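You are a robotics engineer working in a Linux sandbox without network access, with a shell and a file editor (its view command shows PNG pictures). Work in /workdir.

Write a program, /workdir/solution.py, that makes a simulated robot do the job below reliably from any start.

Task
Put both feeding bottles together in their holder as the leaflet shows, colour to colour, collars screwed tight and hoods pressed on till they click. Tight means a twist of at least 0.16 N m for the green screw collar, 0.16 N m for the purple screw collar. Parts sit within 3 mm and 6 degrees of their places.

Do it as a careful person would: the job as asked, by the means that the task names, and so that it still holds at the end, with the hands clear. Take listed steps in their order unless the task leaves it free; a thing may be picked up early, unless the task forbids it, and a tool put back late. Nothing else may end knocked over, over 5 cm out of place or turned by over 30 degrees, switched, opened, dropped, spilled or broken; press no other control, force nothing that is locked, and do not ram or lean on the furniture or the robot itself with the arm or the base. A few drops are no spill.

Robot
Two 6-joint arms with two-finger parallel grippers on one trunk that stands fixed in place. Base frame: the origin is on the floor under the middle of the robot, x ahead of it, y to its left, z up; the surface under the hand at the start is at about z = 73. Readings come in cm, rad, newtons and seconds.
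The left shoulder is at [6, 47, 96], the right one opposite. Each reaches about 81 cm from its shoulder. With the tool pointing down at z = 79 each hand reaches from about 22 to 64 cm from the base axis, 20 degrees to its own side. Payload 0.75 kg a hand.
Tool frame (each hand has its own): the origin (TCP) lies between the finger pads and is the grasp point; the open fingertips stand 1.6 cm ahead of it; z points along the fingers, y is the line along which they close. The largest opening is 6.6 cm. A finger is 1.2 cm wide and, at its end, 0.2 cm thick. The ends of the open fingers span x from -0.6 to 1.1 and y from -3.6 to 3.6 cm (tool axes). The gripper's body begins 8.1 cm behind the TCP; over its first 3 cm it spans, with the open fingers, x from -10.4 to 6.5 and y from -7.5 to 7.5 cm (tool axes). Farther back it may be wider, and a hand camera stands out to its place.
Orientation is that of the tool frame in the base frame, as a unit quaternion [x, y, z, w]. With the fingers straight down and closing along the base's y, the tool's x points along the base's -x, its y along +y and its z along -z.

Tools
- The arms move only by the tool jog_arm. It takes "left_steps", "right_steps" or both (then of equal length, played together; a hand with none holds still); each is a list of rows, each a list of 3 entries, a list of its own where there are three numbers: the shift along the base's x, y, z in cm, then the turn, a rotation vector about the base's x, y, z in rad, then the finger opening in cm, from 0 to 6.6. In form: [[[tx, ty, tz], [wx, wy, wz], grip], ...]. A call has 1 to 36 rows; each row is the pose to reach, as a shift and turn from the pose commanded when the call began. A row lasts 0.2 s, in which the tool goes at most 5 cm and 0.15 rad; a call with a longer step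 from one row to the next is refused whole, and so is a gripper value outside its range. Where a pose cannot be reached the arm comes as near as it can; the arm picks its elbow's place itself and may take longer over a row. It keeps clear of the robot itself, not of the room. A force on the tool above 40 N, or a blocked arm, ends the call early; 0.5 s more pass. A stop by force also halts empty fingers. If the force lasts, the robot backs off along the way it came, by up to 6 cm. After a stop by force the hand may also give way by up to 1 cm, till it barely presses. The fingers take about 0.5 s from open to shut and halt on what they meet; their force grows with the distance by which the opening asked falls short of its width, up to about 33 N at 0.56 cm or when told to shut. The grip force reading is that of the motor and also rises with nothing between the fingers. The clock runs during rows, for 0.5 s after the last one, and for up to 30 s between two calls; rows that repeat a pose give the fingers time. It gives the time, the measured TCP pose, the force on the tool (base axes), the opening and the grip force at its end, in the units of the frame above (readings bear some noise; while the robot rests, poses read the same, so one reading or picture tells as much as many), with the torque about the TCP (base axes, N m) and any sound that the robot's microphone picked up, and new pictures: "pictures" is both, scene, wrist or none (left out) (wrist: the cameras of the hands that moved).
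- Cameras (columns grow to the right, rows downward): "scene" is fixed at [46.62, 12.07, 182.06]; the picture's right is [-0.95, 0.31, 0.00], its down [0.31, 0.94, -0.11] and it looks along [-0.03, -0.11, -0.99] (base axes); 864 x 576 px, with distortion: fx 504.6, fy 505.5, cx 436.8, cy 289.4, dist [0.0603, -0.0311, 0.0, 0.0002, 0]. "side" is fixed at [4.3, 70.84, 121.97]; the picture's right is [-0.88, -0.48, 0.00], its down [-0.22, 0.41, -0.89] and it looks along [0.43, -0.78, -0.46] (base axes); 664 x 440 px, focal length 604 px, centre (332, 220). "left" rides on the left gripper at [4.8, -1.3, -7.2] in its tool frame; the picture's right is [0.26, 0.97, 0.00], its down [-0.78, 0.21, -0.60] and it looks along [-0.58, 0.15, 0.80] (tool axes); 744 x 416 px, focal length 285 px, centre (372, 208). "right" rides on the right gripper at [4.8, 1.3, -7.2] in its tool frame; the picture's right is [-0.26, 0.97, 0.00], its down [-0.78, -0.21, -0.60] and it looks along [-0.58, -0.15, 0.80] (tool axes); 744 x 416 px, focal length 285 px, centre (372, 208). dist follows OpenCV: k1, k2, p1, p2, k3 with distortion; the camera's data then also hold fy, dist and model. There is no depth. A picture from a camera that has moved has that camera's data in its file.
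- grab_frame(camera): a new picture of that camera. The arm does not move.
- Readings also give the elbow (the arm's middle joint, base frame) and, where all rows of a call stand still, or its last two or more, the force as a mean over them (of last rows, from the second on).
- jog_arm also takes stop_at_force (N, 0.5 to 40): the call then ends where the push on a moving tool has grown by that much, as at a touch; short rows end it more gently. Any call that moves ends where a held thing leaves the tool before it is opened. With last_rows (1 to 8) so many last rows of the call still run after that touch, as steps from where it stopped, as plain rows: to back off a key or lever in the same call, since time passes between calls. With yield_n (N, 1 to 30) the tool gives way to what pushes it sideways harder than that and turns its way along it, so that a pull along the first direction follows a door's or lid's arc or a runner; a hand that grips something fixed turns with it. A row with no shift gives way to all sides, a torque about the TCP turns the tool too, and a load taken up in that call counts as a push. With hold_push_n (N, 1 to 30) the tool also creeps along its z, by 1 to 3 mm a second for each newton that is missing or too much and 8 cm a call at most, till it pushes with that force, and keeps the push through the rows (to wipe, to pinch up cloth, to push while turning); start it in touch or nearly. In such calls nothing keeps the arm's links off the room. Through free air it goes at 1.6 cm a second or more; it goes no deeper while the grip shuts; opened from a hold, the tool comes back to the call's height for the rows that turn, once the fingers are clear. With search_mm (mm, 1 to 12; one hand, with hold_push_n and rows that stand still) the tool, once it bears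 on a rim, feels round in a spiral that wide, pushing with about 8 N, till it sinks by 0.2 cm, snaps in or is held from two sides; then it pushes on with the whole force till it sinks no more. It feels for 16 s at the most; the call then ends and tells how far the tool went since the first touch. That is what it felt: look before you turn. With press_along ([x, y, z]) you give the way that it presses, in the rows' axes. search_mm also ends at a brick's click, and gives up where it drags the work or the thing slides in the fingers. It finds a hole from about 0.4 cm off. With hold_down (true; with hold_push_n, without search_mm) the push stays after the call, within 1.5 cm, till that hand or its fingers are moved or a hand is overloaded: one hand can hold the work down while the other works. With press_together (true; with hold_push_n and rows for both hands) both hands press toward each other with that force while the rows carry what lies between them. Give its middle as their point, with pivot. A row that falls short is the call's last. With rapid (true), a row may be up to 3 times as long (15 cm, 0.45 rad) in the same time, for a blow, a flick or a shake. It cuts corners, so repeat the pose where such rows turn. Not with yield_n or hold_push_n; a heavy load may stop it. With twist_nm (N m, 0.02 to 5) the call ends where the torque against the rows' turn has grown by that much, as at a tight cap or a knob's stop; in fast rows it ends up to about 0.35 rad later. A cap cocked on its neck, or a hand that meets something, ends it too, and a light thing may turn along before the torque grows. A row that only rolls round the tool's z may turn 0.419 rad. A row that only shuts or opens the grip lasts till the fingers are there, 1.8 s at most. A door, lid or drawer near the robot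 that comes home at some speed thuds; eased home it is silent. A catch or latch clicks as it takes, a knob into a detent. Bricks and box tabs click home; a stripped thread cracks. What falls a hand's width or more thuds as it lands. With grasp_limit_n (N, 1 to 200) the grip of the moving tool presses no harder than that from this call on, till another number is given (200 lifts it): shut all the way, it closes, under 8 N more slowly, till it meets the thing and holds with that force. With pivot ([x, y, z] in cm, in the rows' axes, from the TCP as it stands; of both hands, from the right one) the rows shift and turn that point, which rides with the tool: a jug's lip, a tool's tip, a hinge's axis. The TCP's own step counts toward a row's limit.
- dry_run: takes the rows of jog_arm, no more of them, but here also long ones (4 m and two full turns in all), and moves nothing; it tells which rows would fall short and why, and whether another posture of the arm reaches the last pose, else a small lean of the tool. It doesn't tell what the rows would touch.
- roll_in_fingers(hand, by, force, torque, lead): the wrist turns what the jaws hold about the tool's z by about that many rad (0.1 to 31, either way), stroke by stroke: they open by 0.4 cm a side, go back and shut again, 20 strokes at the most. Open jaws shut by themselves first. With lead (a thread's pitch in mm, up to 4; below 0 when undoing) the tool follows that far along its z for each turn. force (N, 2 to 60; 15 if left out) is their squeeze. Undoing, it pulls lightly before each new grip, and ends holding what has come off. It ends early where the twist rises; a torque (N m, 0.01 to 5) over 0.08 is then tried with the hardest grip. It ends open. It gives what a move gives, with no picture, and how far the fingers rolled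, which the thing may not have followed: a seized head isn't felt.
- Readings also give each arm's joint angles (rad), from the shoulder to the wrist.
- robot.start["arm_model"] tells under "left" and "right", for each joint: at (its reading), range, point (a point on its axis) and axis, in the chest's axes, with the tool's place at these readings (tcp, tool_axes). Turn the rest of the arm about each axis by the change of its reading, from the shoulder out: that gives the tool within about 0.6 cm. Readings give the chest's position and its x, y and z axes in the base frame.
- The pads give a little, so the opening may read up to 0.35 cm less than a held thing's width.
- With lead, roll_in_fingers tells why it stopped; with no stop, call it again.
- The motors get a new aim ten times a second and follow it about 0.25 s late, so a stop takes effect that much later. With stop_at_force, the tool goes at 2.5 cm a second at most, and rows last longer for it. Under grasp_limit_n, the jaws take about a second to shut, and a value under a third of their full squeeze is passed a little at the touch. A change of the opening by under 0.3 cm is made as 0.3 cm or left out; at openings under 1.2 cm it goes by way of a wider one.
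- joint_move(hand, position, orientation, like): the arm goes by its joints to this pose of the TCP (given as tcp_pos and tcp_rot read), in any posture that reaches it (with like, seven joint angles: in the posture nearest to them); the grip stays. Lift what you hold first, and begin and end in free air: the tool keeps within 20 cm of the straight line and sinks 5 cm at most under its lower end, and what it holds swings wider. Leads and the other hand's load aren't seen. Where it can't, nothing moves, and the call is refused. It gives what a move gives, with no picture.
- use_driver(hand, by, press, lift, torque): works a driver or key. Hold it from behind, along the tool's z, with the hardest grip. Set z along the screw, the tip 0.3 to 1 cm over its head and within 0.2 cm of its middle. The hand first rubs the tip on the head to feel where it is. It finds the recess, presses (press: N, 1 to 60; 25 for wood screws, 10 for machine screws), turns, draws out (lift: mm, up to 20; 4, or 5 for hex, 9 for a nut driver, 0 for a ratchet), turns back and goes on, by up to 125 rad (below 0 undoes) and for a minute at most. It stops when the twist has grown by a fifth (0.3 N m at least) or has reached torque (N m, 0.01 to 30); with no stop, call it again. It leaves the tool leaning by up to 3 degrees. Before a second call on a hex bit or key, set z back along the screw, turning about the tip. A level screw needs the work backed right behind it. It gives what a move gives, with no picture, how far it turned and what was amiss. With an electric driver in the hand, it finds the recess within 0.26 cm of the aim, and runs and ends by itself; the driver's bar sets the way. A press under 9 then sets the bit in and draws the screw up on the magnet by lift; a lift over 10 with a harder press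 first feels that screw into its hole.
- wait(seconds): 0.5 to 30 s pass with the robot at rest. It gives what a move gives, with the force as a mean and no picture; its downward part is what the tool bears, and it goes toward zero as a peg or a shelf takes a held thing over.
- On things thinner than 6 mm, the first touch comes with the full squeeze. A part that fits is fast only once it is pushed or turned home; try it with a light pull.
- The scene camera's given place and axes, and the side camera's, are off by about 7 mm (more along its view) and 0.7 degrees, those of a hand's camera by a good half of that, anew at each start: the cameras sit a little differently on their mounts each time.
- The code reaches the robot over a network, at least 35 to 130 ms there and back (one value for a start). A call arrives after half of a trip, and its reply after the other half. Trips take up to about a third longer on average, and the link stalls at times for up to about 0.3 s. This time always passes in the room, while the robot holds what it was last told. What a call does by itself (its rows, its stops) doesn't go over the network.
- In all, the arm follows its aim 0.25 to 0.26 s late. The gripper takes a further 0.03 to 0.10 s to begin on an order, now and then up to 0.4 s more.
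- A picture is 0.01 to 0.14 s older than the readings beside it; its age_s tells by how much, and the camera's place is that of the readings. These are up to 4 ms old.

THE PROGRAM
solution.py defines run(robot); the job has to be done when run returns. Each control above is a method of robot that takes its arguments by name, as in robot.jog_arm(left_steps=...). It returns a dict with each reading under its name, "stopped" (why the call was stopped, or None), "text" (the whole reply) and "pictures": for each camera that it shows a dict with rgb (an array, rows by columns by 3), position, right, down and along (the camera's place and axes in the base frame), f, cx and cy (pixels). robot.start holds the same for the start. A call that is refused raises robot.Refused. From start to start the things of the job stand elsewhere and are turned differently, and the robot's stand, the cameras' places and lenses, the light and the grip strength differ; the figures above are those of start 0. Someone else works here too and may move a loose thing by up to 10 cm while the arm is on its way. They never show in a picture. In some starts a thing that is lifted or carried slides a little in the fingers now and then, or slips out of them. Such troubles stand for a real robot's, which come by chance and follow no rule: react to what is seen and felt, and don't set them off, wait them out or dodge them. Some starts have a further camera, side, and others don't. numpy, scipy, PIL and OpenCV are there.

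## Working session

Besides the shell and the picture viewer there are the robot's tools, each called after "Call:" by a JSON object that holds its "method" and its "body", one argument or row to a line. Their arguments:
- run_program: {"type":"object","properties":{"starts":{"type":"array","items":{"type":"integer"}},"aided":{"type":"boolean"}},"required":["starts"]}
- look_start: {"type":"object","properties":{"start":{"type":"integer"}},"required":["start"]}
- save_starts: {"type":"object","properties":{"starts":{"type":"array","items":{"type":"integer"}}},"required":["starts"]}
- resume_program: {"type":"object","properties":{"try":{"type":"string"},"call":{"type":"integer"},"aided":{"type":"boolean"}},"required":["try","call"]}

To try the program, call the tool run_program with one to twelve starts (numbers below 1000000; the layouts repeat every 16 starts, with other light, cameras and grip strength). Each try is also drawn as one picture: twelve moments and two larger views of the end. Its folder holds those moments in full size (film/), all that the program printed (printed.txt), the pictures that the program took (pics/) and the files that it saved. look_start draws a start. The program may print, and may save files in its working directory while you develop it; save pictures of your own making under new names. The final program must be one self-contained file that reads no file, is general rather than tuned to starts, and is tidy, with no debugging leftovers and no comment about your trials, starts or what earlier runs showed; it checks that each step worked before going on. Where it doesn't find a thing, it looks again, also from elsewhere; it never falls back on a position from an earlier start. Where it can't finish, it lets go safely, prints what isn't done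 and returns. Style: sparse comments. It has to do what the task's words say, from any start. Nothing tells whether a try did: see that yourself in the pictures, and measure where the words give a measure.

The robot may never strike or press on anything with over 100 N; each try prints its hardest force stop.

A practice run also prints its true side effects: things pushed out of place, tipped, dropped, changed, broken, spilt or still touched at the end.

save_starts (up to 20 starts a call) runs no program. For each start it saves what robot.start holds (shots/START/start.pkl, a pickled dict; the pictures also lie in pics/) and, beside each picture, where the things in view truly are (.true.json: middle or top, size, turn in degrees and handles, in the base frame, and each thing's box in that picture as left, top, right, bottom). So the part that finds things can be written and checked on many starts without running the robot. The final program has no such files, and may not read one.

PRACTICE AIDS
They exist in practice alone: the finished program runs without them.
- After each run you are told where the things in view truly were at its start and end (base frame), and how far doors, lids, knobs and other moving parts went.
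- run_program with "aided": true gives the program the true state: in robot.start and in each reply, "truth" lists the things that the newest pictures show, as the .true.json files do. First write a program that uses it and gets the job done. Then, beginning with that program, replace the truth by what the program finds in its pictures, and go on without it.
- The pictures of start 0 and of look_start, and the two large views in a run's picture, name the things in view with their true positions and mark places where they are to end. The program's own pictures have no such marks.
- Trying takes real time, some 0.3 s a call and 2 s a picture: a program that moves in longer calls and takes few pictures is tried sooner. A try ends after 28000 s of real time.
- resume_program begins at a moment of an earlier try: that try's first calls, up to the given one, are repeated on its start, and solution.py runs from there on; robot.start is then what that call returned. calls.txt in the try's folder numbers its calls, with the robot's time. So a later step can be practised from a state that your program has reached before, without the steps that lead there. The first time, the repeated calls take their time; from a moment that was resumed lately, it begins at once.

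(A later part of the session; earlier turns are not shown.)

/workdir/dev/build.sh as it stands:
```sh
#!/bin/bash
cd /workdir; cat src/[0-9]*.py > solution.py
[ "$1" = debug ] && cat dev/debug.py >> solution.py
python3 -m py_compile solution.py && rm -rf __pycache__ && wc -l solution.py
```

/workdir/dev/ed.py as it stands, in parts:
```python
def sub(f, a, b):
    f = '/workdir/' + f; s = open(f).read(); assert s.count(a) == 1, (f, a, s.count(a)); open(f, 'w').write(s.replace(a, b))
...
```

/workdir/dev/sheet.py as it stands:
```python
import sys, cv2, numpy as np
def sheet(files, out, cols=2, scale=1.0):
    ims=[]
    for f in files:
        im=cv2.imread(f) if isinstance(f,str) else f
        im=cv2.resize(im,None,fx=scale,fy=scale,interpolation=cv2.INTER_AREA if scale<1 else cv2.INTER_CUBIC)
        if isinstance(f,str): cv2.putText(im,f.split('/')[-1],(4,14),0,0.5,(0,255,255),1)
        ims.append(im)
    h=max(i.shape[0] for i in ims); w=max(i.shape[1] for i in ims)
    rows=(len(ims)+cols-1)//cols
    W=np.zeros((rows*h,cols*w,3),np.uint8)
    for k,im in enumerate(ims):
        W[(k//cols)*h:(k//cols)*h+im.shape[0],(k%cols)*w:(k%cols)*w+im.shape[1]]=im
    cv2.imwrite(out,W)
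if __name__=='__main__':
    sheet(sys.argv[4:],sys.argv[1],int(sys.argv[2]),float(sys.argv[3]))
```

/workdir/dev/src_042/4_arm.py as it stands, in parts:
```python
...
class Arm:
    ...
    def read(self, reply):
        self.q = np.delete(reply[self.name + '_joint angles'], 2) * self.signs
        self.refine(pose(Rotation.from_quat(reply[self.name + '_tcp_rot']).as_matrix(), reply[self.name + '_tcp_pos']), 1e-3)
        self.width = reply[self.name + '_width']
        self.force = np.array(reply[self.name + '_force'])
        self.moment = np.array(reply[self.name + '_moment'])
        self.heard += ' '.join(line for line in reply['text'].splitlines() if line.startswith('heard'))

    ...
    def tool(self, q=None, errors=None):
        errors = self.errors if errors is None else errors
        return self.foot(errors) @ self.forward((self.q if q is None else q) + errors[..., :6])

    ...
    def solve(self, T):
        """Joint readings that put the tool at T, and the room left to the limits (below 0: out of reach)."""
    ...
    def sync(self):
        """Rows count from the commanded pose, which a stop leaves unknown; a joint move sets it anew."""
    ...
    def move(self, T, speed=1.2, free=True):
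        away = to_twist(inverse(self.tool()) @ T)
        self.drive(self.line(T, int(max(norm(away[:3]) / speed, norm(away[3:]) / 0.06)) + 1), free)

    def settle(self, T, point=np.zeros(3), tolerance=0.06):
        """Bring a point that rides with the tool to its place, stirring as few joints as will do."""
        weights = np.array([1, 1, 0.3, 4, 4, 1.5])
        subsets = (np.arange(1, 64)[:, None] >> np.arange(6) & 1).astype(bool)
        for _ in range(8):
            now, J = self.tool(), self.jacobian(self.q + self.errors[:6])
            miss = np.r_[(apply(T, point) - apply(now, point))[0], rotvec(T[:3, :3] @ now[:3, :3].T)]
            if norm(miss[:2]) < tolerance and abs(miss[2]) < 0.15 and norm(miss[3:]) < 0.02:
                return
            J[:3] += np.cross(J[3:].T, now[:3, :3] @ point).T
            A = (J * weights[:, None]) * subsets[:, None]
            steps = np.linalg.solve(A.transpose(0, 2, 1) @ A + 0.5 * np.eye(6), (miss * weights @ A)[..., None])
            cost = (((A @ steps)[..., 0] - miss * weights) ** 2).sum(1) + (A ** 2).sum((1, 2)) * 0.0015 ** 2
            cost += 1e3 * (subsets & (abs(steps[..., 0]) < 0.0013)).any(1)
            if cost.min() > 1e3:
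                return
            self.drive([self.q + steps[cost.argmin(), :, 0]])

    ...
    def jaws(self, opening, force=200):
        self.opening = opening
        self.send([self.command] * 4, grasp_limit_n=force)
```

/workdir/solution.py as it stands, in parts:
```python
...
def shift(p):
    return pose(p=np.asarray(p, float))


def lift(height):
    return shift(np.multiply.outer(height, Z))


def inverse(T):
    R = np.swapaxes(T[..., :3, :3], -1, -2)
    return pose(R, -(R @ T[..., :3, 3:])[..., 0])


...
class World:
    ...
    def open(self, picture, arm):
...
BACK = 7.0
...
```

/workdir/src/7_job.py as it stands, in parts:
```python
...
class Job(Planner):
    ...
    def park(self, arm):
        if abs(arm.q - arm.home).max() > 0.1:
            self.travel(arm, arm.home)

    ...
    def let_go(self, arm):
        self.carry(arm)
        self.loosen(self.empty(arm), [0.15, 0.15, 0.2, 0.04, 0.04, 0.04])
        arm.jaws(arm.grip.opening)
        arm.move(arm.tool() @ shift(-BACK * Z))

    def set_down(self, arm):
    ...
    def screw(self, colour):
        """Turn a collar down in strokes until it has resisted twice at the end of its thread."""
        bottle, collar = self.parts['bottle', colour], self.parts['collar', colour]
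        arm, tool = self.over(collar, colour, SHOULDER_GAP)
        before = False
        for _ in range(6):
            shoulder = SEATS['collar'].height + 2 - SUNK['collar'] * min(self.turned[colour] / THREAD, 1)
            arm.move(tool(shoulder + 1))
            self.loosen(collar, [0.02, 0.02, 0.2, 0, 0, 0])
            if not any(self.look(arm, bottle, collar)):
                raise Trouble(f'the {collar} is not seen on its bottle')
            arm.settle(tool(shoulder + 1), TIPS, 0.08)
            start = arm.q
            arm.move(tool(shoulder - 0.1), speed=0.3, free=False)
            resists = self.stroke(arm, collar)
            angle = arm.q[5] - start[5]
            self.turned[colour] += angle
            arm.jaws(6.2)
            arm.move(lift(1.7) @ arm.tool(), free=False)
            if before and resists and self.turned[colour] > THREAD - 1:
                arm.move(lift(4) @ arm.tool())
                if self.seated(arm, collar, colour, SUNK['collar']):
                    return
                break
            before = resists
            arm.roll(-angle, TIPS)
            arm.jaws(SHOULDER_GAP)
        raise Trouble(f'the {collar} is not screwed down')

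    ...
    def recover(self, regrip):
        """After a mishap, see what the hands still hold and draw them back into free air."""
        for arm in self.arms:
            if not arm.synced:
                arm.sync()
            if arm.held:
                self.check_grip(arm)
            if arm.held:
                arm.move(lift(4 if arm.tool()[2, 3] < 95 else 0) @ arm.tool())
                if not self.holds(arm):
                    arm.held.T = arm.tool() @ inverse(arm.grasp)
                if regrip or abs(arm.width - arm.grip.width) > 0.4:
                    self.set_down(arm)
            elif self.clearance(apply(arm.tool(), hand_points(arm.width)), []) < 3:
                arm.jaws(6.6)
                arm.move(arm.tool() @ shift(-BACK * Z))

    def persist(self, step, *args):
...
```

Call:
{"method": "run_program", "body": {
  "starts": [1044,1045,1046,1047,1048,1049,1050,1051,1052,1053,1054,1055]
}}

```text
start 1044: the program ran to its end; ended at 944 s after 585 calls; force stops 0; side effects: none; picture: runs/049_start1044/film.png
truly, at the start (base frame, cm): twin bottle holder middle [45.3, -6.0, 74.8], turned -120.0 degrees; green banded bottle middle [58.8, 22.1, 79.2], turned 15.0 degrees; blue vent tube middle [60.5, 16.1, 78.2], turned -82.0 degrees; amber teat middle [46.8, 17.0, 75.8], turned 124.0 degrees; purple banded bottle middle [68.0, -46.5, 75.5], turned -101.0 degrees; blue vent tube middle [56.7, -29.8, 78.2], turned -111.0 degrees; amber teat middle [41.7, -21.1, 75.0], turned 169.0 degrees; green screw collar middle [58.7, 33.4, 74.8], turned 10.0 degrees; green teat hood middle [43.6, 26.5, 75.9], turned -62.0 degrees; purple screw collar middle [40.0, -34.8, 75.1], turned 107.0 degrees; purple teat hood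 middle [48.6, -43.7, 75.9], turned 150.0 degrees; purple bottle board middle [50.0, -38.5, 74.9], turned -97.0 degrees; green bottle board middle [53.7, 21.2, 74.9], turned -82.0 degrees
truly, at the end (base frame, cm): twin bottle holder middle [47.0, -8.9, 74.8], turned -50.0 degrees; green banded bottle middle [43.8, -5.2, 79.5], turned -30.0 degrees; blue vent tube middle [43.8, -5.2, 82.1], turned -165.0 degrees; amber teat middle [43.8, -5.2, 87.2], turned 83.0 degrees; purple banded bottle middle [50.1, -12.6, 79.5], turned -174.0 degrees; blue vent tube middle [50.0, -12.6, 82.1], turned 119.0 degrees; amber teat middle [50.0, -12.7, 87.2], turned 83.0 degrees; green screw collar middle [43.8, -5.2, 85.0], turned 46.0 degrees; green teat hood middle [43.8, -5.2, 88.0], turned -173.0 degrees; purple screw collar middle [50.1, -12.6, 85.0], turned 46.0 degrees; purple teat hood middle [50.1, -12.6, 88.0], turned -168.0 degrees; purple bottle board middle [50.0, -38.5, 74.9], turned -97.0 degrees

start 1045: the program ran to its end; ended at 870 s after 536 calls; force stops 0; side effects: none; picture: runs/049_start1045/film.png
truly, at the start (base frame, cm): twin bottle holder middle [53.1, -10.4, 74.8], turned 118.0 degrees; green banded bottle middle [59.9, 23.7, 79.2], turned -141.0 degrees; blue vent tube middle [56.8, 32.7, 77.4], turned 110.0 degrees; amber teat middle [50.1, 30.8, 75.8], turned 162.0 degrees; purple banded bottle middle [61.0, -44.9, 79.2], turned 136.0 degrees; blue vent tube middle [39.4, -25.9, 77.4], turned 104.0 degrees; amber teat middle [53.5, -30.7, 75.8], turned 96.0 degrees; green screw collar middle [46.1, 19.0, 75.1], turned 2.0 degrees; green teat hood middle [63.6, 33.7, 75.6], turned 81.0 degrees; purple screw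 collar middle [51.8, -45.3, 75.1], turned -70.0 degrees; purple teat hood middle [70.5, -39.9, 75.1], turned -157.0 degrees; purple bottle board middle [54.5, -36.0, 74.9], turned -90.0 degrees; green bottle board middle [53.5, 22.0, 74.9], turned -90.0 degrees
truly, at the end (base frame, cm): twin bottle holder middle [42.5, -10.3, 74.8], turned -91.0 degrees; green banded bottle middle [42.7, -5.5, 79.5], turned 107.0 degrees; blue vent tube middle [42.6, -5.5, 82.1], turned 59.0 degrees; amber teat middle [42.6, -5.5, 87.2], turned -27.0 degrees; purple banded bottle middle [42.4, -15.1, 79.5], turned 178.0 degrees; blue vent tube middle [42.5, -15.1, 82.1], turned 109.0 degrees; amber teat middle [42.5, -15.0, 87.2], turned 98.0 degrees; green screw collar middle [42.7, -5.5, 85.0], turned 9.0 degrees; green teat hood middle [42.7, -5.5, 88.0], turned 4.0 degrees; purple screw collar middle [42.4, -15.1, 85.0], turned 144.0 degrees; purple teat hood middle [42.4, -15.1, 88.0], turned -84.0 degrees

start 1046: the program ran to its end; ended at 918 s after 567 calls; force stops 0; side effects: none; picture: runs/049_start1046/film.png
truly, at the start (base frame, cm): twin bottle holder middle [41.2, -19.8, 74.8], turned -18.0 degrees; green banded bottle middle [54.5, 22.0, 79.2], turned -90.0 degrees; blue vent tube middle [56.9, 30.3, 77.4], turned 0.0 degrees; amber teat middle [47.4, 17.8, 75.8], turned -96.0 degrees; purple banded bottle middle [58.2, -37.7, 79.2], turned -113.0 degrees; blue vent tube middle [40.4, -32.2, 78.2], turned 156.0 degrees; amber teat middle [56.1, -55.8, 75.0], turned 105.0 degrees; green screw collar middle [41.8, 28.5, 74.8], turned -134.0 degrees; green teat hood middle [34.7, 16.1, 75.1], turned -79.0 degrees; purple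 screw collar middle [44.5, -47.4, 75.1], turned 7.0 degrees; purple teat hood middle [35.0, -44.2, 75.1], turned -80.0 degrees; purple bottle board middle [50.2, -40.7, 74.9], turned -89.0 degrees; green bottle board middle [48.5, 17.0, 74.9], turned -90.0 degrees
truly, at the end (base frame, cm): twin bottle holder middle [43.0, -6.2, 74.8], turned -47.0 degrees; green banded bottle middle [39.7, -2.8, 79.5], turned 150.0 degrees; blue vent tube middle [39.7, -2.7, 82.1], turned -119.0 degrees; amber teat middle [39.7, -2.7, 87.2], turned 136.0 degrees; purple banded bottle middle [46.3, -9.8, 79.5], turned -119.0 degrees; blue vent tube middle [46.2, -9.8, 82.1], turned 133.0 degrees; amber teat middle [46.2, -9.8, 87.2], turned 119.0 degrees; green screw collar middle [39.7, -2.8, 85.0], turned 152.0 degrees; green teat hood middle [39.7, -2.8, 87.9], turned 38.0 degrees; purple screw collar middle [46.3, -9.8, 85.0], turned 161.0 degrees; purple teat hood middle [46.3, -9.8, 88.0], turned 85.0 degrees; purple bottle board middle [50.2, -40.7, 74.9], turned -89.0 degrees

start 1047: the program ran to its end; ended at 478 s after 318 calls; force stops 0; side effects: none; picture: runs/049_start1047/film.png
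truly, at the start (base frame, cm): twin bottle holder middle [50.6, -10.1, 74.8], turned -92.0 degrees; green banded bottle middle [58.1, 13.4, 79.2], turned -92.0 degrees; blue vent tube middle [38.4, 30.7, 77.4], turned 96.0 degrees; amber teat middle [54.3, 20.9, 75.8], turned 8.0 degrees; purple banded bottle middle [54.7, -49.2, 79.2], turned 85.0 degrees; blue vent tube middle [55.6, -31.4, 78.2], turned 40.0 degrees; amber teat middle [33.5, -26.5, 75.0], turned 142.0 degrees; green screw collar middle [37.1, 14.1, 74.8], turned -14.0 degrees; green teat hood middle [51.9, 31.1, 75.1], turned -134.0 degrees; purple screw collar middle [65.9, -45.6, 74.3], turned -141.0 degrees; purple teat hood middle [34.4, -37.1, 75.1], turned -41.0 degrees; green bottle board middle [49.3, 15.1, 74.9], turned -94.0 degrees; purple bottle board middle [49.5, -41.0, 74.9], turned -90.0 degrees
truly, at the end (base frame, cm): twin bottle holder middle [41.9, -6.8, 74.8], turned -62.0 degrees; green banded bottle middle [39.6, -2.5, 79.5], turned -138.0 degrees; blue vent tube middle [39.6, -2.5, 82.1], turned -87.0 degrees; amber teat middle [39.7, -2.6, 87.2], turned -52.0 degrees; purple banded bottle middle [44.1, -11.0, 79.5], turned 158.0 degrees; blue vent tube middle [44.0, -11.0, 82.1], turned 68.0 degrees; amber teat middle [44.1, -10.9, 87.2], turned 169.0 degrees; green screw collar middle [37.1, 14.1, 74.8], turned -14.0 degrees; green teat hood middle [51.9, 31.1, 75.1], turned -134.0 degrees; purple screw collar middle [65.9, -45.6, 74.3], turned -141.0 degrees; purple teat hood middle [34.4, -37.1, 75.1], turned -41.0 degrees; green bottle board middle [49.3, 15.1, 74.9], turned -94.0 degrees; feeding bottle leaflet middle [77.7, -9.2, 86.3], turned -75.0 degrees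; purple bottle board middle [49.5, -41.0, 74.9], turned -90.0 degrees
Stopped because the right arm cannot reach. Not done: teat (purple set), collar (green set), collar (purple set), hood (green set), hood (purple set)
The hands are not clear because the right arm cannot reach.

start 1048: the program ran to its end; ended at 975 s after 655 calls; force stops 0; side effects: none; picture: runs/049_start1048/film.png
truly, at the start (base frame, cm): twin bottle holder middle [56.3, -10.1, 74.8], turned -148.0 degrees; green banded bottle middle [57.4, 33.3, 79.2], turned 12.0 degrees; blue vent tube middle [61.3, 23.3, 78.2], turned 43.0 degrees; amber teat middle [40.5, 18.4, 75.6], turned 97.0 degrees; purple banded bottle middle [71.8, -34.8, 78.4], turned 14.0 degrees; blue vent tube middle [58.2, -30.2, 78.2], turned -109.0 degrees; amber teat middle [53.2, -28.3, 75.8], turned -109.0 degrees; green screw collar middle [50.3, 19.8, 75.1], turned 69.0 degrees; green teat hood middle [48.2, 36.1, 75.7], turned -149.0 degrees; purple screw collar middle [39.8, -31.7, 75.1], turned 23.0 degrees; purple teat hood middle [46.1, -39.2, 75.9], turned -109.0 degrees; purple bottle board middle [50.6, -33.9, 74.9], turned -109.0 degrees
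truly, at the end (base frame, cm): twin bottle holder middle [42.9, 0.6, 74.8], turned -88.0 degrees; green banded bottle middle [42.7, 5.4, 79.5], turned -45.0 degrees; blue vent tube middle [42.6, 5.4, 82.1], turned -2.0 degrees; amber teat middle [42.7, 5.4, 87.2], turned -69.0 degrees; purple banded bottle middle [43.2, -4.3, 79.5], turned -49.0 degrees; blue vent tube middle [43.2, -4.3, 82.1], turned 150.0 degrees; amber teat middle [43.2, -4.3, 87.2], turned -169.0 degrees; green screw collar middle [42.7, 5.4, 85.0], turned -159.0 degrees; green teat hood middle [42.7, 5.4, 88.0], turned 121.0 degrees; purple screw collar middle [43.2, -4.3, 85.0], turned -28.0 degrees; purple teat hood middle [43.2, -4.3, 88.0], turned -76.0 degrees; purple bottle board middle [50.6, -33.9, 74.9], turned -109.0 degrees

start 1049: the program ran to its end; ended at 899 s after 554 calls; force stops 0; side effects: none; picture: runs/049_start1049/film.png
truly, at the start (base frame, cm): twin bottle holder middle [36.2, -1.9, 74.8], turned 17.0 degrees; green banded bottle middle [37.1, 50.8, 78.4], turned 84.0 degrees; blue vent tube middle [45.0, 34.0, 78.2], turned 11.0 degrees; amber teat middle [34.1, 31.9, 75.8], turned -120.0 degrees; purple banded bottle middle [61.9, -17.2, 78.4], turned 123.0 degrees; blue vent tube middle [42.8, -35.7, 77.4], turned -165.0 degrees; amber teat middle [29.1, -13.4, 75.0], turned 137.0 degrees; green screw collar middle [30.2, 39.1, 74.9], turned -53.0 degrees; green teat hood middle [47.2, 50.6, 75.1], turned 43.0 degrees; purple screw collar middle [59.0, -29.2, 74.3], turned 5.0 degrees; purple teat hood middle [29.3, -31.5, 75.1], turned -67.0 degrees; green bottle board middle [40.0, 33.0, 74.9], turned -120.0 degrees; purple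 bottle board middle [44.5, -21.0, 74.9], turned -90.0 degrees; feeding bottle leaflet middle [72.7, 15.4, 86.3], turned -106.0 degrees
truly, at the end (base frame, cm): twin bottle holder middle [39.4, 1.4, 74.8], turned -73.0 degrees; green banded bottle middle [38.0, 6.0, 79.5], turned -10.0 degrees; blue vent tube middle [38.0, 6.1, 82.1], turned -56.0 degrees; amber teat middle [38.1, 6.0, 87.2], turned 142.0 degrees; purple banded bottle middle [40.8, -3.2, 79.5], turned -10.0 degrees; blue vent tube middle [40.8, -3.2, 82.1], turned 46.0 degrees; amber teat middle [40.8, -3.2, 87.2], turned -108.0 degrees; green screw collar middle [38.0, 6.0, 85.0], turned -55.0 degrees; green teat hood middle [38.0, 6.0, 88.0], turned -31.0 degrees; purple screw collar middle [40.8, -3.2, 85.0], turned 74.0 degrees; purple teat hood middle [40.8, -3.2, 88.0], turned -140.0 degrees; green bottle board middle [40.0, 33.0, 74.9], turned -120.0 degrees

start 1050: the program ran to its end; ended at 984 s after 636 calls; force stops 0; side effects: none; picture: runs/049_start1050/film.png
truly, at the start (base frame, cm): twin bottle holder middle [44.6, -8.6, 74.8], turned 80.0 degrees; green banded bottle middle [50.7, 41.2, 78.4], turned 44.0 degrees; blue vent tube middle [50.1, 32.9, 78.2], turned -105.0 degrees; amber teat middle [37.9, 20.5, 75.8], turned -113.0 degrees; purple banded bottle middle [62.6, -39.4, 75.5], turned -83.0 degrees; blue vent tube middle [47.5, -23.4, 78.2], turned -25.0 degrees; amber teat middle [27.4, -22.4, 75.0], turned 155.0 degrees; green screw collar middle [37.8, 41.3, 74.3], turned -172.0 degrees; green teat hood middle [30.8, 27.1, 75.6], turned -96.0 degrees; purple screw collar middle [32.6, -35.4, 75.1], turned -161.0 degrees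; purple teat hood middle [48.0, -35.4, 75.9], turned 132.0 degrees; purple bottle board middle [43.4, -31.3, 74.9], turned -88.0 degrees; green bottle board middle [43.5, 27.0, 74.9], turned -90.0 degrees; feeding bottle leaflet middle [76.2, -5.2, 86.3], turned -75.0 degrees
truly, at the end (base frame, cm): twin bottle holder middle [41.7, -1.1, 74.8], turned -70.0 degrees; green banded bottle middle [40.1, 3.4, 79.5], turned 129.0 degrees; blue vent tube middle [40.1, 3.4, 82.1], turned -8.0 degrees; amber teat middle [40.1, 3.4, 87.2], turned 11.0 degrees; purple banded bottle middle [43.4, -5.5, 79.5], turned -5.0 degrees; blue vent tube middle [43.4, -5.5, 82.1], turned -29.0 degrees; amber teat middle [43.4, -5.4, 87.2], turned 73.0 degrees; green screw collar middle [40.1, 3.4, 85.0], turned -96.0 degrees; green teat hood middle [40.1, 3.4, 88.0], turned -48.0 degrees; purple screw collar middle [43.4, -5.5, 85.0], turned -79.0 degrees; purple teat hood middle [43.4, -5.5, 88.0], turned 167.0 degrees; purple bottle board middle [43.4, -31.3, 74.9], turned -88.0 degrees; green bottle board middle [43.5, 27.0, 74.9], turned -90.0 degrees

start 1051: the program ran to its end; ended at 855 s after 559 calls; force stops 0; side effects: none; picture: runs/049_start1051/film.png
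truly, at the start (base frame, cm): twin bottle holder middle [40.8, -0.6, 74.8], turned 15.0 degrees; green banded bottle middle [43.7, 22.3, 79.2], turned 26.0 degrees; blue vent tube middle [38.6, 35.3, 78.2], turned -59.0 degrees; amber teat middle [36.0, 20.3, 75.4], turned 18.0 degrees; purple banded bottle middle [62.5, -41.4, 78.4], turned -130.0 degrees; blue vent tube middle [44.9, -23.0, 78.2], turned 61.0 degrees; amber teat middle [34.6, -21.8, 75.0], turned -27.0 degrees; green screw collar middle [46.3, 41.4, 74.3], turned 135.0 degrees; green teat hood middle [52.4, 30.8, 75.9], turned -169.0 degrees; purple screw collar middle [66.1, -26.7, 74.3], turned -135.0 degrees; purple teat hood middle [51.0, -32.9, 75.9], turned 60.0 degrees; green bottle board middle [48.5, 27.0, 74.9], turned -90.0 degrees; purple bottle board middle [49.5, -31.0, 74.9], turned -90.0 degrees
truly, at the end (base frame, cm): twin bottle holder middle [42.2, -0.7, 74.8], turned -85.0 degrees; green banded bottle middle [41.7, 4.1, 79.5], turned -86.0 degrees; blue vent tube middle [41.7, 4.2, 82.1], turned -157.0 degrees; amber teat middle [41.7, 4.2, 87.2], turned 22.0 degrees; purple banded bottle middle [42.6, -5.5, 79.5], turned -82.0 degrees; blue vent tube middle [42.5, -5.5, 82.1], turned 60.0 degrees; amber teat middle [42.5, -5.6, 87.2], turned 120.0 degrees; green screw collar middle [41.7, 4.1, 85.0], turned 116.0 degrees; green teat hood middle [41.7, 4.1, 88.0], turned 121.0 degrees; purple screw collar middle [42.6, -5.5, 85.0], turned 82.0 degrees; purple teat hood middle [42.6, -5.5, 88.0], turned 112.0 degrees; purple bottle board middle [49.4, -31.0, 74.9], turned -90.0 degrees; green bottle board middle [48.5, 27.0, 74.9], turned -90.0 degrees

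start 1052: the program ran to its end; ended at 917 s after 574 calls; force stops 0; side effects: none; picture: runs/049_start1052/film.png
truly, at the start (base frame, cm): twin bottle holder middle [41.8, -1.7, 74.8], turned 9.0 degrees; green banded bottle middle [37.6, 22.2, 79.2], turned -117.0 degrees; blue vent tube middle [29.6, 25.9, 77.4], turned 124.0 degrees; amber teat middle [52.5, 16.0, 75.8], turned 110.0 degrees; purple banded bottle middle [61.4, -45.3, 78.4], turned 52.0 degrees; blue vent tube middle [50.5, -30.0, 78.2], turned -90.0 degrees; amber teat middle [32.8, -21.8, 75.0], turned 178.0 degrees; green screw collar middle [50.5, 37.0, 74.3], turned -168.0 degrees; green teat hood middle [30.0, 17.0, 75.1], turned 90.0 degrees; purple screw collar middle [32.5, -34.2, 74.8], turned -34.0 degrees; purple teat hood middle [45.2, -44.9, 75.9], turned 16.0 degrees; purple bottle board middle [44.5, -36.0, 74.9], turned -90.0 degrees; green bottle board middle [43.5, 22.0, 74.9], turned -90.0 degrees; feeding bottle leaflet middle [72.9, -2.6, 86.3], turned -88.0 degrees
truly, at the end (base frame, cm): twin bottle holder middle [40.4, -1.5, 74.8], turned -61.0 degrees; green banded bottle middle [38.0, 2.7, 79.5], turned 28.0 degrees; blue vent tube middle [38.0, 2.6, 82.1], turned -72.0 degrees; amber teat middle [38.0, 2.6, 87.2], turned -159.0 degrees; purple banded bottle middle [42.7, -5.6, 79.5], turned 97.0 degrees; blue vent tube middle [42.7, -5.7, 82.1], turned -81.0 degrees; amber teat middle [42.7, -5.6, 87.2], turned -53.0 degrees; green screw collar middle [38.0, 2.7, 85.0], turned 164.0 degrees; green teat hood middle [38.0, 2.7, 88.0], turned -93.0 degrees; purple screw collar middle [42.7, -5.6, 85.0], turned 51.0 degrees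; purple teat hood middle [42.7, -5.6, 88.0], turned 91.0 degrees; purple bottle board middle [44.5, -36.0, 74.9], turned -90.0 degrees; green bottle board middle [43.5, 22.0, 74.9], turned -90.0 degrees

start 1053: the program ran to its end; ended at 890 s after 570 calls; force stops 0; side effects: none; picture: runs/049_start1053/film.png
truly, at the start (base frame, cm): twin bottle holder middle [49.5, -4.4, 74.8], turned -114.0 degrees; green banded bottle middle [57.5, 36.7, 78.4], turned -176.0 degrees; blue vent tube middle [57.4, 24.0, 78.2], turned -141.0 degrees; amber teat middle [38.9, 15.2, 75.8], turned 121.0 degrees; purple banded bottle middle [61.5, -38.3, 79.2], turned 151.0 degrees; blue vent tube middle [34.5, -28.6, 77.4], turned 149.0 degrees; amber teat middle [61.9, -49.7, 75.0], turned -4.0 degrees; green screw collar middle [49.9, 28.2, 75.1], turned -52.0 degrees; green teat hood middle [39.0, 33.2, 75.6], turned -145.0 degrees; purple screw collar middle [55.1, -33.2, 75.1], turned 104.0 degrees; purple teat hood middle [34.1, -38.3, 75.1], turned 67.0 degrees; green bottle board middle [48.5, 22.0, 74.9], turned -90.0 degrees; purple bottle board middle [55.2, -31.9, 74.9], turned -120.0 degrees
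truly, at the end (base frame, cm): twin bottle holder middle [42.0, 0.2, 74.8], turned -94.0 degrees; green banded bottle middle [42.4, 5.0, 79.5], turned 107.0 degrees; blue vent tube middle [42.5, 5.0, 82.1], turned 157.0 degrees; amber teat middle [42.5, 5.0, 87.2], turned 78.0 degrees; purple banded bottle middle [41.6, -4.5, 79.5], turned 176.0 degrees; blue vent tube middle [41.5, -4.5, 82.1], turned 145.0 degrees; amber teat middle [41.5, -4.4, 87.2], turned 14.0 degrees; green screw collar middle [42.4, 5.0, 85.0], turned 35.0 degrees; green teat hood middle [42.4, 5.0, 88.0], turned -27.0 degrees; purple screw collar middle [41.6, -4.5, 85.0], turned -31.0 degrees; purple teat hood middle [41.6, -4.5, 88.0], turned -116.0 degrees

start 1054: the program ran to its end; ended at 901 s after 559 calls; force stops 0; side effects: none; picture: runs/049_start1054/film.png
truly, at the start (base frame, cm): twin bottle holder middle [44.6, -9.7, 74.8], turned -169.0 degrees; green banded bottle middle [55.0, 18.8, 79.2], turned -98.0 degrees; blue vent tube middle [41.2, 31.8, 77.4], turned 137.0 degrees; amber teat middle [53.9, 31.2, 75.0], turned -94.0 degrees; purple banded bottle middle [63.3, -42.5, 78.4], turned 154.0 degrees; blue vent tube middle [52.1, -55.7, 77.4], turned 48.0 degrees; amber teat middle [34.0, -30.2, 75.0], turned -51.0 degrees; green screw collar middle [56.4, 10.7, 75.1], turned -157.0 degrees; green teat hood middle [44.7, 14.4, 75.9], turned 51.0 degrees; purple screw collar middle [34.6, -42.2, 74.3], turned -113.0 degrees; purple teat hood middle [55.2, -44.7, 75.9], turned -153.0 degrees; purple bottle board middle [49.5, -41.0, 74.9], turned -90.0 degrees; green bottle board middle [48.4, 14.7, 74.9], turned -98.0 degrees
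truly, at the end (base frame, cm): twin bottle holder middle [41.9, -6.4, 74.8], turned -59.0 degrees; green banded bottle middle [39.4, -2.4, 79.5], turned -8.0 degrees; blue vent tube middle [39.4, -2.4, 82.1], turned -43.0 degrees; amber teat middle [39.4, -2.4, 87.2], turned 23.0 degrees; purple banded bottle middle [44.4, -10.5, 79.5], turned 73.0 degrees; blue vent tube middle [44.4, -10.5, 82.1], turned 13.0 degrees; amber teat middle [44.4, -10.5, 87.2], turned -67.0 degrees; green screw collar middle [39.4, -2.4, 85.0], turned 76.0 degrees; green teat hood middle [39.4, -2.4, 88.0], turned 68.0 degrees; purple screw collar middle [44.4, -10.5, 85.0], turned -117.0 degrees; purple teat hood middle [44.4, -10.5, 88.0], turned -116.0 degrees; purple bottle board middle [49.5, -41.0, 74.9], turned -90.0 degrees

start 1055: the program ran to its end; ended at 846 s after 552 calls; force stops 0; side effects: none; picture: runs/049_start1055/film.png
truly, at the start (base frame, cm): twin bottle holder middle [40.2, -1.8, 74.8], turned -76.0 degrees; green banded bottle middle [54.1, 41.5, 79.2], turned -13.0 degrees; blue vent tube middle [54.5, 26.0, 78.2], turned -90.0 degrees; amber teat middle [46.5, 30.9, 75.8], turned 109.0 degrees; purple banded bottle middle [50.9, -27.3, 79.2], turned -72.0 degrees; blue vent tube middle [53.2, -19.7, 78.2], turned -171.0 degrees; amber teat middle [44.3, -19.9, 75.8], turned -21.0 degrees; green screw collar middle [34.7, 28.3, 74.3], turned -62.0 degrees; green teat hood middle [35.7, 44.7, 75.1], turned 138.0 degrees; purple screw collar middle [34.1, -23.1, 74.3], turned 110.0 degrees; purple teat hood middle [63.8, -26.8, 75.1], turned 78.0 degrees; purple bottle board middle [49.5, -26.0, 74.9], turned -90.0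 degrees; green bottle board middle [48.5, 32.0, 74.9], turned -90.0 degrees
truly, at the end (base frame, cm): twin bottle holder middle [40.3, -1.8, 74.8], turned -76.0 degrees; green banded bottle middle [39.2, 2.9, 79.5], turned -94.0 degrees; blue vent tube middle [39.2, 3.0, 82.1], turned -139.0 degrees; amber teat middle [39.2, 3.0, 87.2], turned 65.0 degrees; purple banded bottle middle [41.5, -6.4, 79.5], turned 102.0 degrees; blue vent tube middle [41.6, -6.4, 82.1], turned -33.0 degrees; amber teat middle [41.6, -6.3, 87.2], turned 151.0 degrees; green screw collar middle [39.2, 2.9, 85.0], turned -80.0 degrees; green teat hood middle [39.2, 2.9, 88.0], turned -32.0 degrees; purple screw collar middle [41.5, -6.4, 85.0], turned -9.0 degrees; purple teat hood middle [41.5, -6.4, 88.0], turned 123.0 degrees; green bottle board middle [48.5, 32.0, 74.9], turned -90.0 degrees
```

```bash
cd /workdir; P=runs/049_start1047/pics; tail -32 runs/049_start1047/calls.txt | awk '{printf "%s:%s ", $1, $4}'; echo; L=$(ls $P/*_right.png | tail -3); echo $L; python3 dev/sheet.py /tmp/s.png 2 0.6 $L $(ls runs/049_start1047/film/* | tail -1); ls runs/049_start1047/film | tail -3
cat > /tmp/probe.py <<'E'
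def run(robot):
    print(robot.start['text'][:1200])
E
cp /tmp/probe.py solution.py
```

```text
287:jog_arm 288:jog_arm 289:jog_arm 290:jog_arm 291:grab_frame 292:jog_arm 293:grab_frame 294:jog_arm 295:jog_arm 296:jog_arm 297:jog_arm 298:jog_arm 299:jog_arm 300:grab_frame 301:jog_arm 302:jog_arm 303:jog_arm 304:jog_arm 305:jog_arm 306:jog_arm 307:jog_arm 308:jog_arm 309:jog_arm 310:jog_arm 311:jog_arm 312:jog_arm 313:jog_arm 314:jog_arm 315:jog_arm 316:jog_arm 317:jog_arm 318:jog_arm 
runs/049_start1047/pics/331_right.png runs/049_start1047/pics/333_right.png runs/049_start1047/pics/341_right.png
09_363s.png
10_450s.png
11_478s.png
```

View /tmp/s.png

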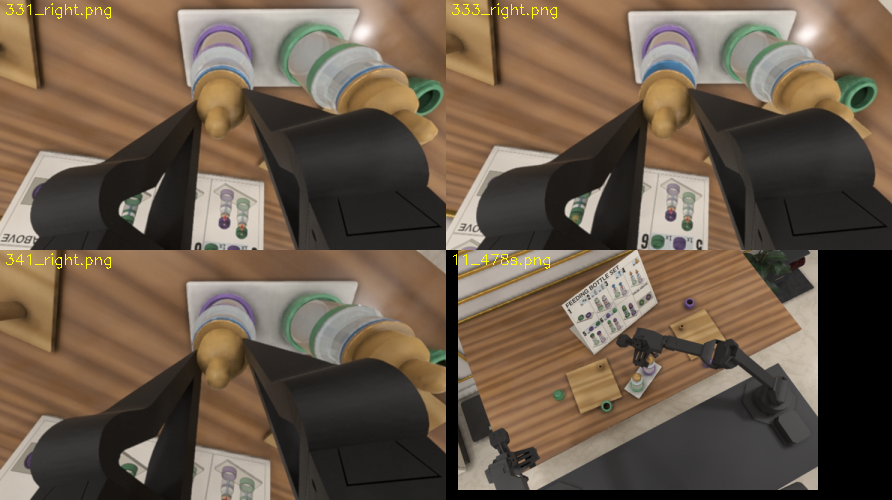

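Call:
{"method": "resume_program", "body": {
  "try": "049_start1047",
  "call": 318
}}

```text
start 1047: the program ran to its end; ended at 478 s after 0 calls; force stops 0; side effects: none; picture: runs/050_start1047/film.png
truly, at the start (base frame, cm): twin bottle holder middle [50.6, -10.1, 74.8], turned -92.0 degrees; green banded bottle middle [58.1, 13.4, 79.2], turned -92.0 degrees; blue vent tube middle [38.4, 30.7, 77.4], turned 96.0 degrees; amber teat middle [54.3, 20.9, 75.8], turned 8.0 degrees; purple banded bottle middle [54.7, -49.2, 79.2], turned 85.0 degrees; blue vent tube middle [55.6, -31.4, 78.2], turned 40.0 degrees; amber teat middle [33.5, -26.5, 75.0], turned 142.0 degrees; green screw collar middle [37.1, 14.1, 74.8], turned -14.0 degrees; green teat hood middle [51.9, 31.1, 75.1], turned -134.0 degrees; purple screw collar middle [65.9, -45.6, 74.3], turned -141.0 degrees; purple teat hood middle [34.4, -37.1, 75.1], turned -41.0 degrees; green bottle board middle [49.3, 15.1, 74.9], turned -94.0 degrees; purple bottle board middle [49.5, -41.0, 74.9], turned -90.0 degrees
truly, at the end (base frame, cm): twin bottle holder middle [41.9, -6.8, 74.8], turned -62.0 degrees; green banded bottle middle [39.6, -2.5, 79.5], turned -138.0 degrees; blue vent tube middle [39.6, -2.5, 82.1], turned -87.0 degrees; amber teat middle [39.7, -2.6, 87.2], turned -52.0 degrees; purple banded bottle middle [44.1, -11.0, 79.5], turned 158.0 degrees; blue vent tube middle [44.0, -11.0, 82.1], turned 68.0 degrees; amber teat middle [44.1, -10.9, 87.2], turned 169.0 degrees; green screw collar middle [37.1, 14.1, 74.8], turned -14.0 degrees; green teat hood middle [51.9, 31.1, 75.1], turned -134.0 degrees; purple screw collar middle [65.9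, -45.6, 74.3], turned -141.0 degrees; purple teat hood middle [34.4, -37.1, 75.1], turned -41.0 degrees; green bottle board middle [49.3, 15.1, 74.9], turned -94.0 degrees; feeding bottle leaflet middle [77.7, -9.2, 86.3], turned -75.0 degrees; purple bottle board middle [49.5, -41.0, 74.9], turned -90.0 degrees
time: 477.5
left_tcp_pos: [24.02, 47.13, 104.67]
left_tcp_rot: [0.001, 0.998, 0.0, 0.06]
left_force: [0.6, 0.3, 0.0]
left_mean force: [0.37, -0.18, 0.06]
left_moment: [-0.02, -0.03, -0.02]
left_width: 5.04
left_grip_force: 0.0
left_joint angles: [-0.009, -0.682, 0.0, 2.204, 0.002, 1.501, -0.01]
left_elbow: [-8.3, 46.9, 123.0]
right_tcp_pos: [44.56, -10.84, 87.6]
right_tcp_rot: [-0.352, 0.93, -0.046, -0.096]
right_force: [-0.9, 0.3, 0.6]
right_mean force: [-0.72, -0.66, -0.04]
right_moment: [-0.01, -0.04, 0.02]
right_width: 6.59
right_grip_force: 0.1
right_joint angles: [0.757, 0.902, 0.0, 0.763, -0.01, 1.691, 0.033]
right_elbow: [25.8, -28.31, 109.89]
right joints allow a turn about the tool's z of: [2.967, -2.967]
chest position: [-0.01, 0.01, 95.98]
chest axes: [[1.0, 0.0, 0.0], [0.0, 1.0, 0.0], [0.0, 0.0, 1.0]]
```

```bash
cd /workdir && cp dev/solution_049.py solution.py
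```

```text
(no output)
```

```bash
cd /workdir && PYTHONPATH=dev python3 - <<'E'
from ed import *
sub('src/4_arm.py',"""    def settle(self, T, point""",'''    def back_off(self, way):
        """Shift the tool by as much of a way as is in reach."""
        poses = shift(np.linspace(1, 0.1, 10)[:, None] * way) @ self.tool()
        poses = poses[self.solve(poses)[1] > -0.07]
        if len(poses):
            self.move(poses[0])

    def settle(self, T, point''')
sub('src/7_job.py',"""        arm.jaws(arm.grip.opening)
        arm.move(arm.tool() @ shift(-BACK * Z))
""","""        arm.jaws(arm.grip.opening)
        arm.back_off(-BACK * arm.tool()[:3, 2])
""")
sub('src/7_job.py',"""                arm.jaws(6.6)
                arm.move(arm.tool() @ shift(-BACK * Z))
""","""                arm.jaws(6.6)
                arm.back_off(-BACK * arm.tool()[:3, 2])
""")
sub('src/7_job.py',"arm.move(lift(4 if arm.tool()[2, 3] < 95 else 0) @ arm.tool())","arm.back_off(4 * Z * (arm.tool()[2, 3] < 95))")
s=open('src/7_job.py').read(); print(s.count("arm.move(lift(4) @ arm.tool())"))
open('src/7_job.py','w').write(s.replace("arm.move(lift(4) @ arm.tool())","arm.back_off(4 * Z)"))
E
cat src/[0-9]*.py > solution.py; cat >> solution.py <<'E'


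def run(robot):
    for name in ('left', 'right'):
        robot.start['pictures'][name] = robot.grab_frame(camera=name)['pictures'][name]
    job = Job(robot); arm = job.arms[1]
    arm.sync(); before = arm.tool()
    print('room for the full retreat', arm.solve(before @ shift(-BACK * Z))[1].round(3))
    arm.back_off(-BACK * arm.tool()[:3, 2])
    print('went back', (inverse(before) @ arm.tool())[:3, 3].round(2), 'q', arm.q.round(2))
    job.park(arm); print('parked', arm.q.round(2))
E
```

```text
2
```

Call:
{"method": "resume_program", "body": {
  "try": "049_start1047",
  "call": 318
}}

```text
start 1047: the program ran to its end; ended at 485 s after 5 calls; force stops 0; side effects: none; picture: runs/051_start1047/film.png
truly, at the start (base frame, cm): twin bottle holder middle [50.6, -10.1, 74.8], turned -92.0 degrees; green banded bottle middle [58.1, 13.4, 79.2], turned -92.0 degrees; blue vent tube middle [38.4, 30.7, 77.4], turned 96.0 degrees; amber teat middle [54.3, 20.9, 75.8], turned 8.0 degrees; purple banded bottle middle [54.7, -49.2, 79.2], turned 85.0 degrees; blue vent tube middle [55.6, -31.4, 78.2], turned 40.0 degrees; amber teat middle [33.5, -26.5, 75.0], turned 142.0 degrees; green screw collar middle [37.1, 14.1, 74.8], turned -14.0 degrees; green teat hood middle [51.9, 31.1, 75.1], turned -134.0 degrees; purple screw collar middle [65.9, -45.6, 74.3], turned -141.0 degrees; purple teat hood middle [34.4, -37.1, 75.1], turned -41.0 degrees; green bottle board middle [49.3, 15.1, 74.9], turned -94.0 degrees; purple bottle board middle [49.5, -41.0, 74.9], turned -90.0 degrees
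truly, at the end (base frame, cm): twin bottle holder middle [41.9, -6.8, 74.8], turned -62.0 degrees; green banded bottle middle [39.6, -2.5, 79.5], turned -138.0 degrees; blue vent tube middle [39.6, -2.5, 82.1], turned -87.0 degrees; amber teat middle [39.7, -2.6, 87.2], turned -52.0 degrees; purple banded bottle middle [44.1, -11.0, 79.5], turned 158.0 degrees; blue vent tube middle [44.0, -11.0, 82.1], turned 68.0 degrees; amber teat middle [44.1, -10.9, 87.2], turned 169.0 degrees; green screw collar middle [37.1, 14.1, 74.8], turned -14.0 degrees; green teat hood middle [51.9, 31.1, 75.1], turned -134.0 degrees; purple screw collar middle [65.9, -45.6, 74.3], turned -141.0 degrees; purple teat hood middle [34.4, -37.1, 75.1], turned -41.0 degrees; purple bottle board middle [49.5, -41.0, 74.9], turned -90.0 degrees
room for the full retreat -0.172
went back [-0.03 -0.02 -3.35] q [ 0.76  0.99  0.51 -0.01  1.88  0.03]
parked [-0.   -0.67  2.2   0.01  1.51 -0.01]
```

```bash
cd /workdir && dev/build.sh && cp solution.py dev/solution_052.py && grep -c -E "pickle|truth|imwrite|LOGF" solution.py; grep -c "^def run" solution.py
```

```text
1695 solution.py
0
1
```

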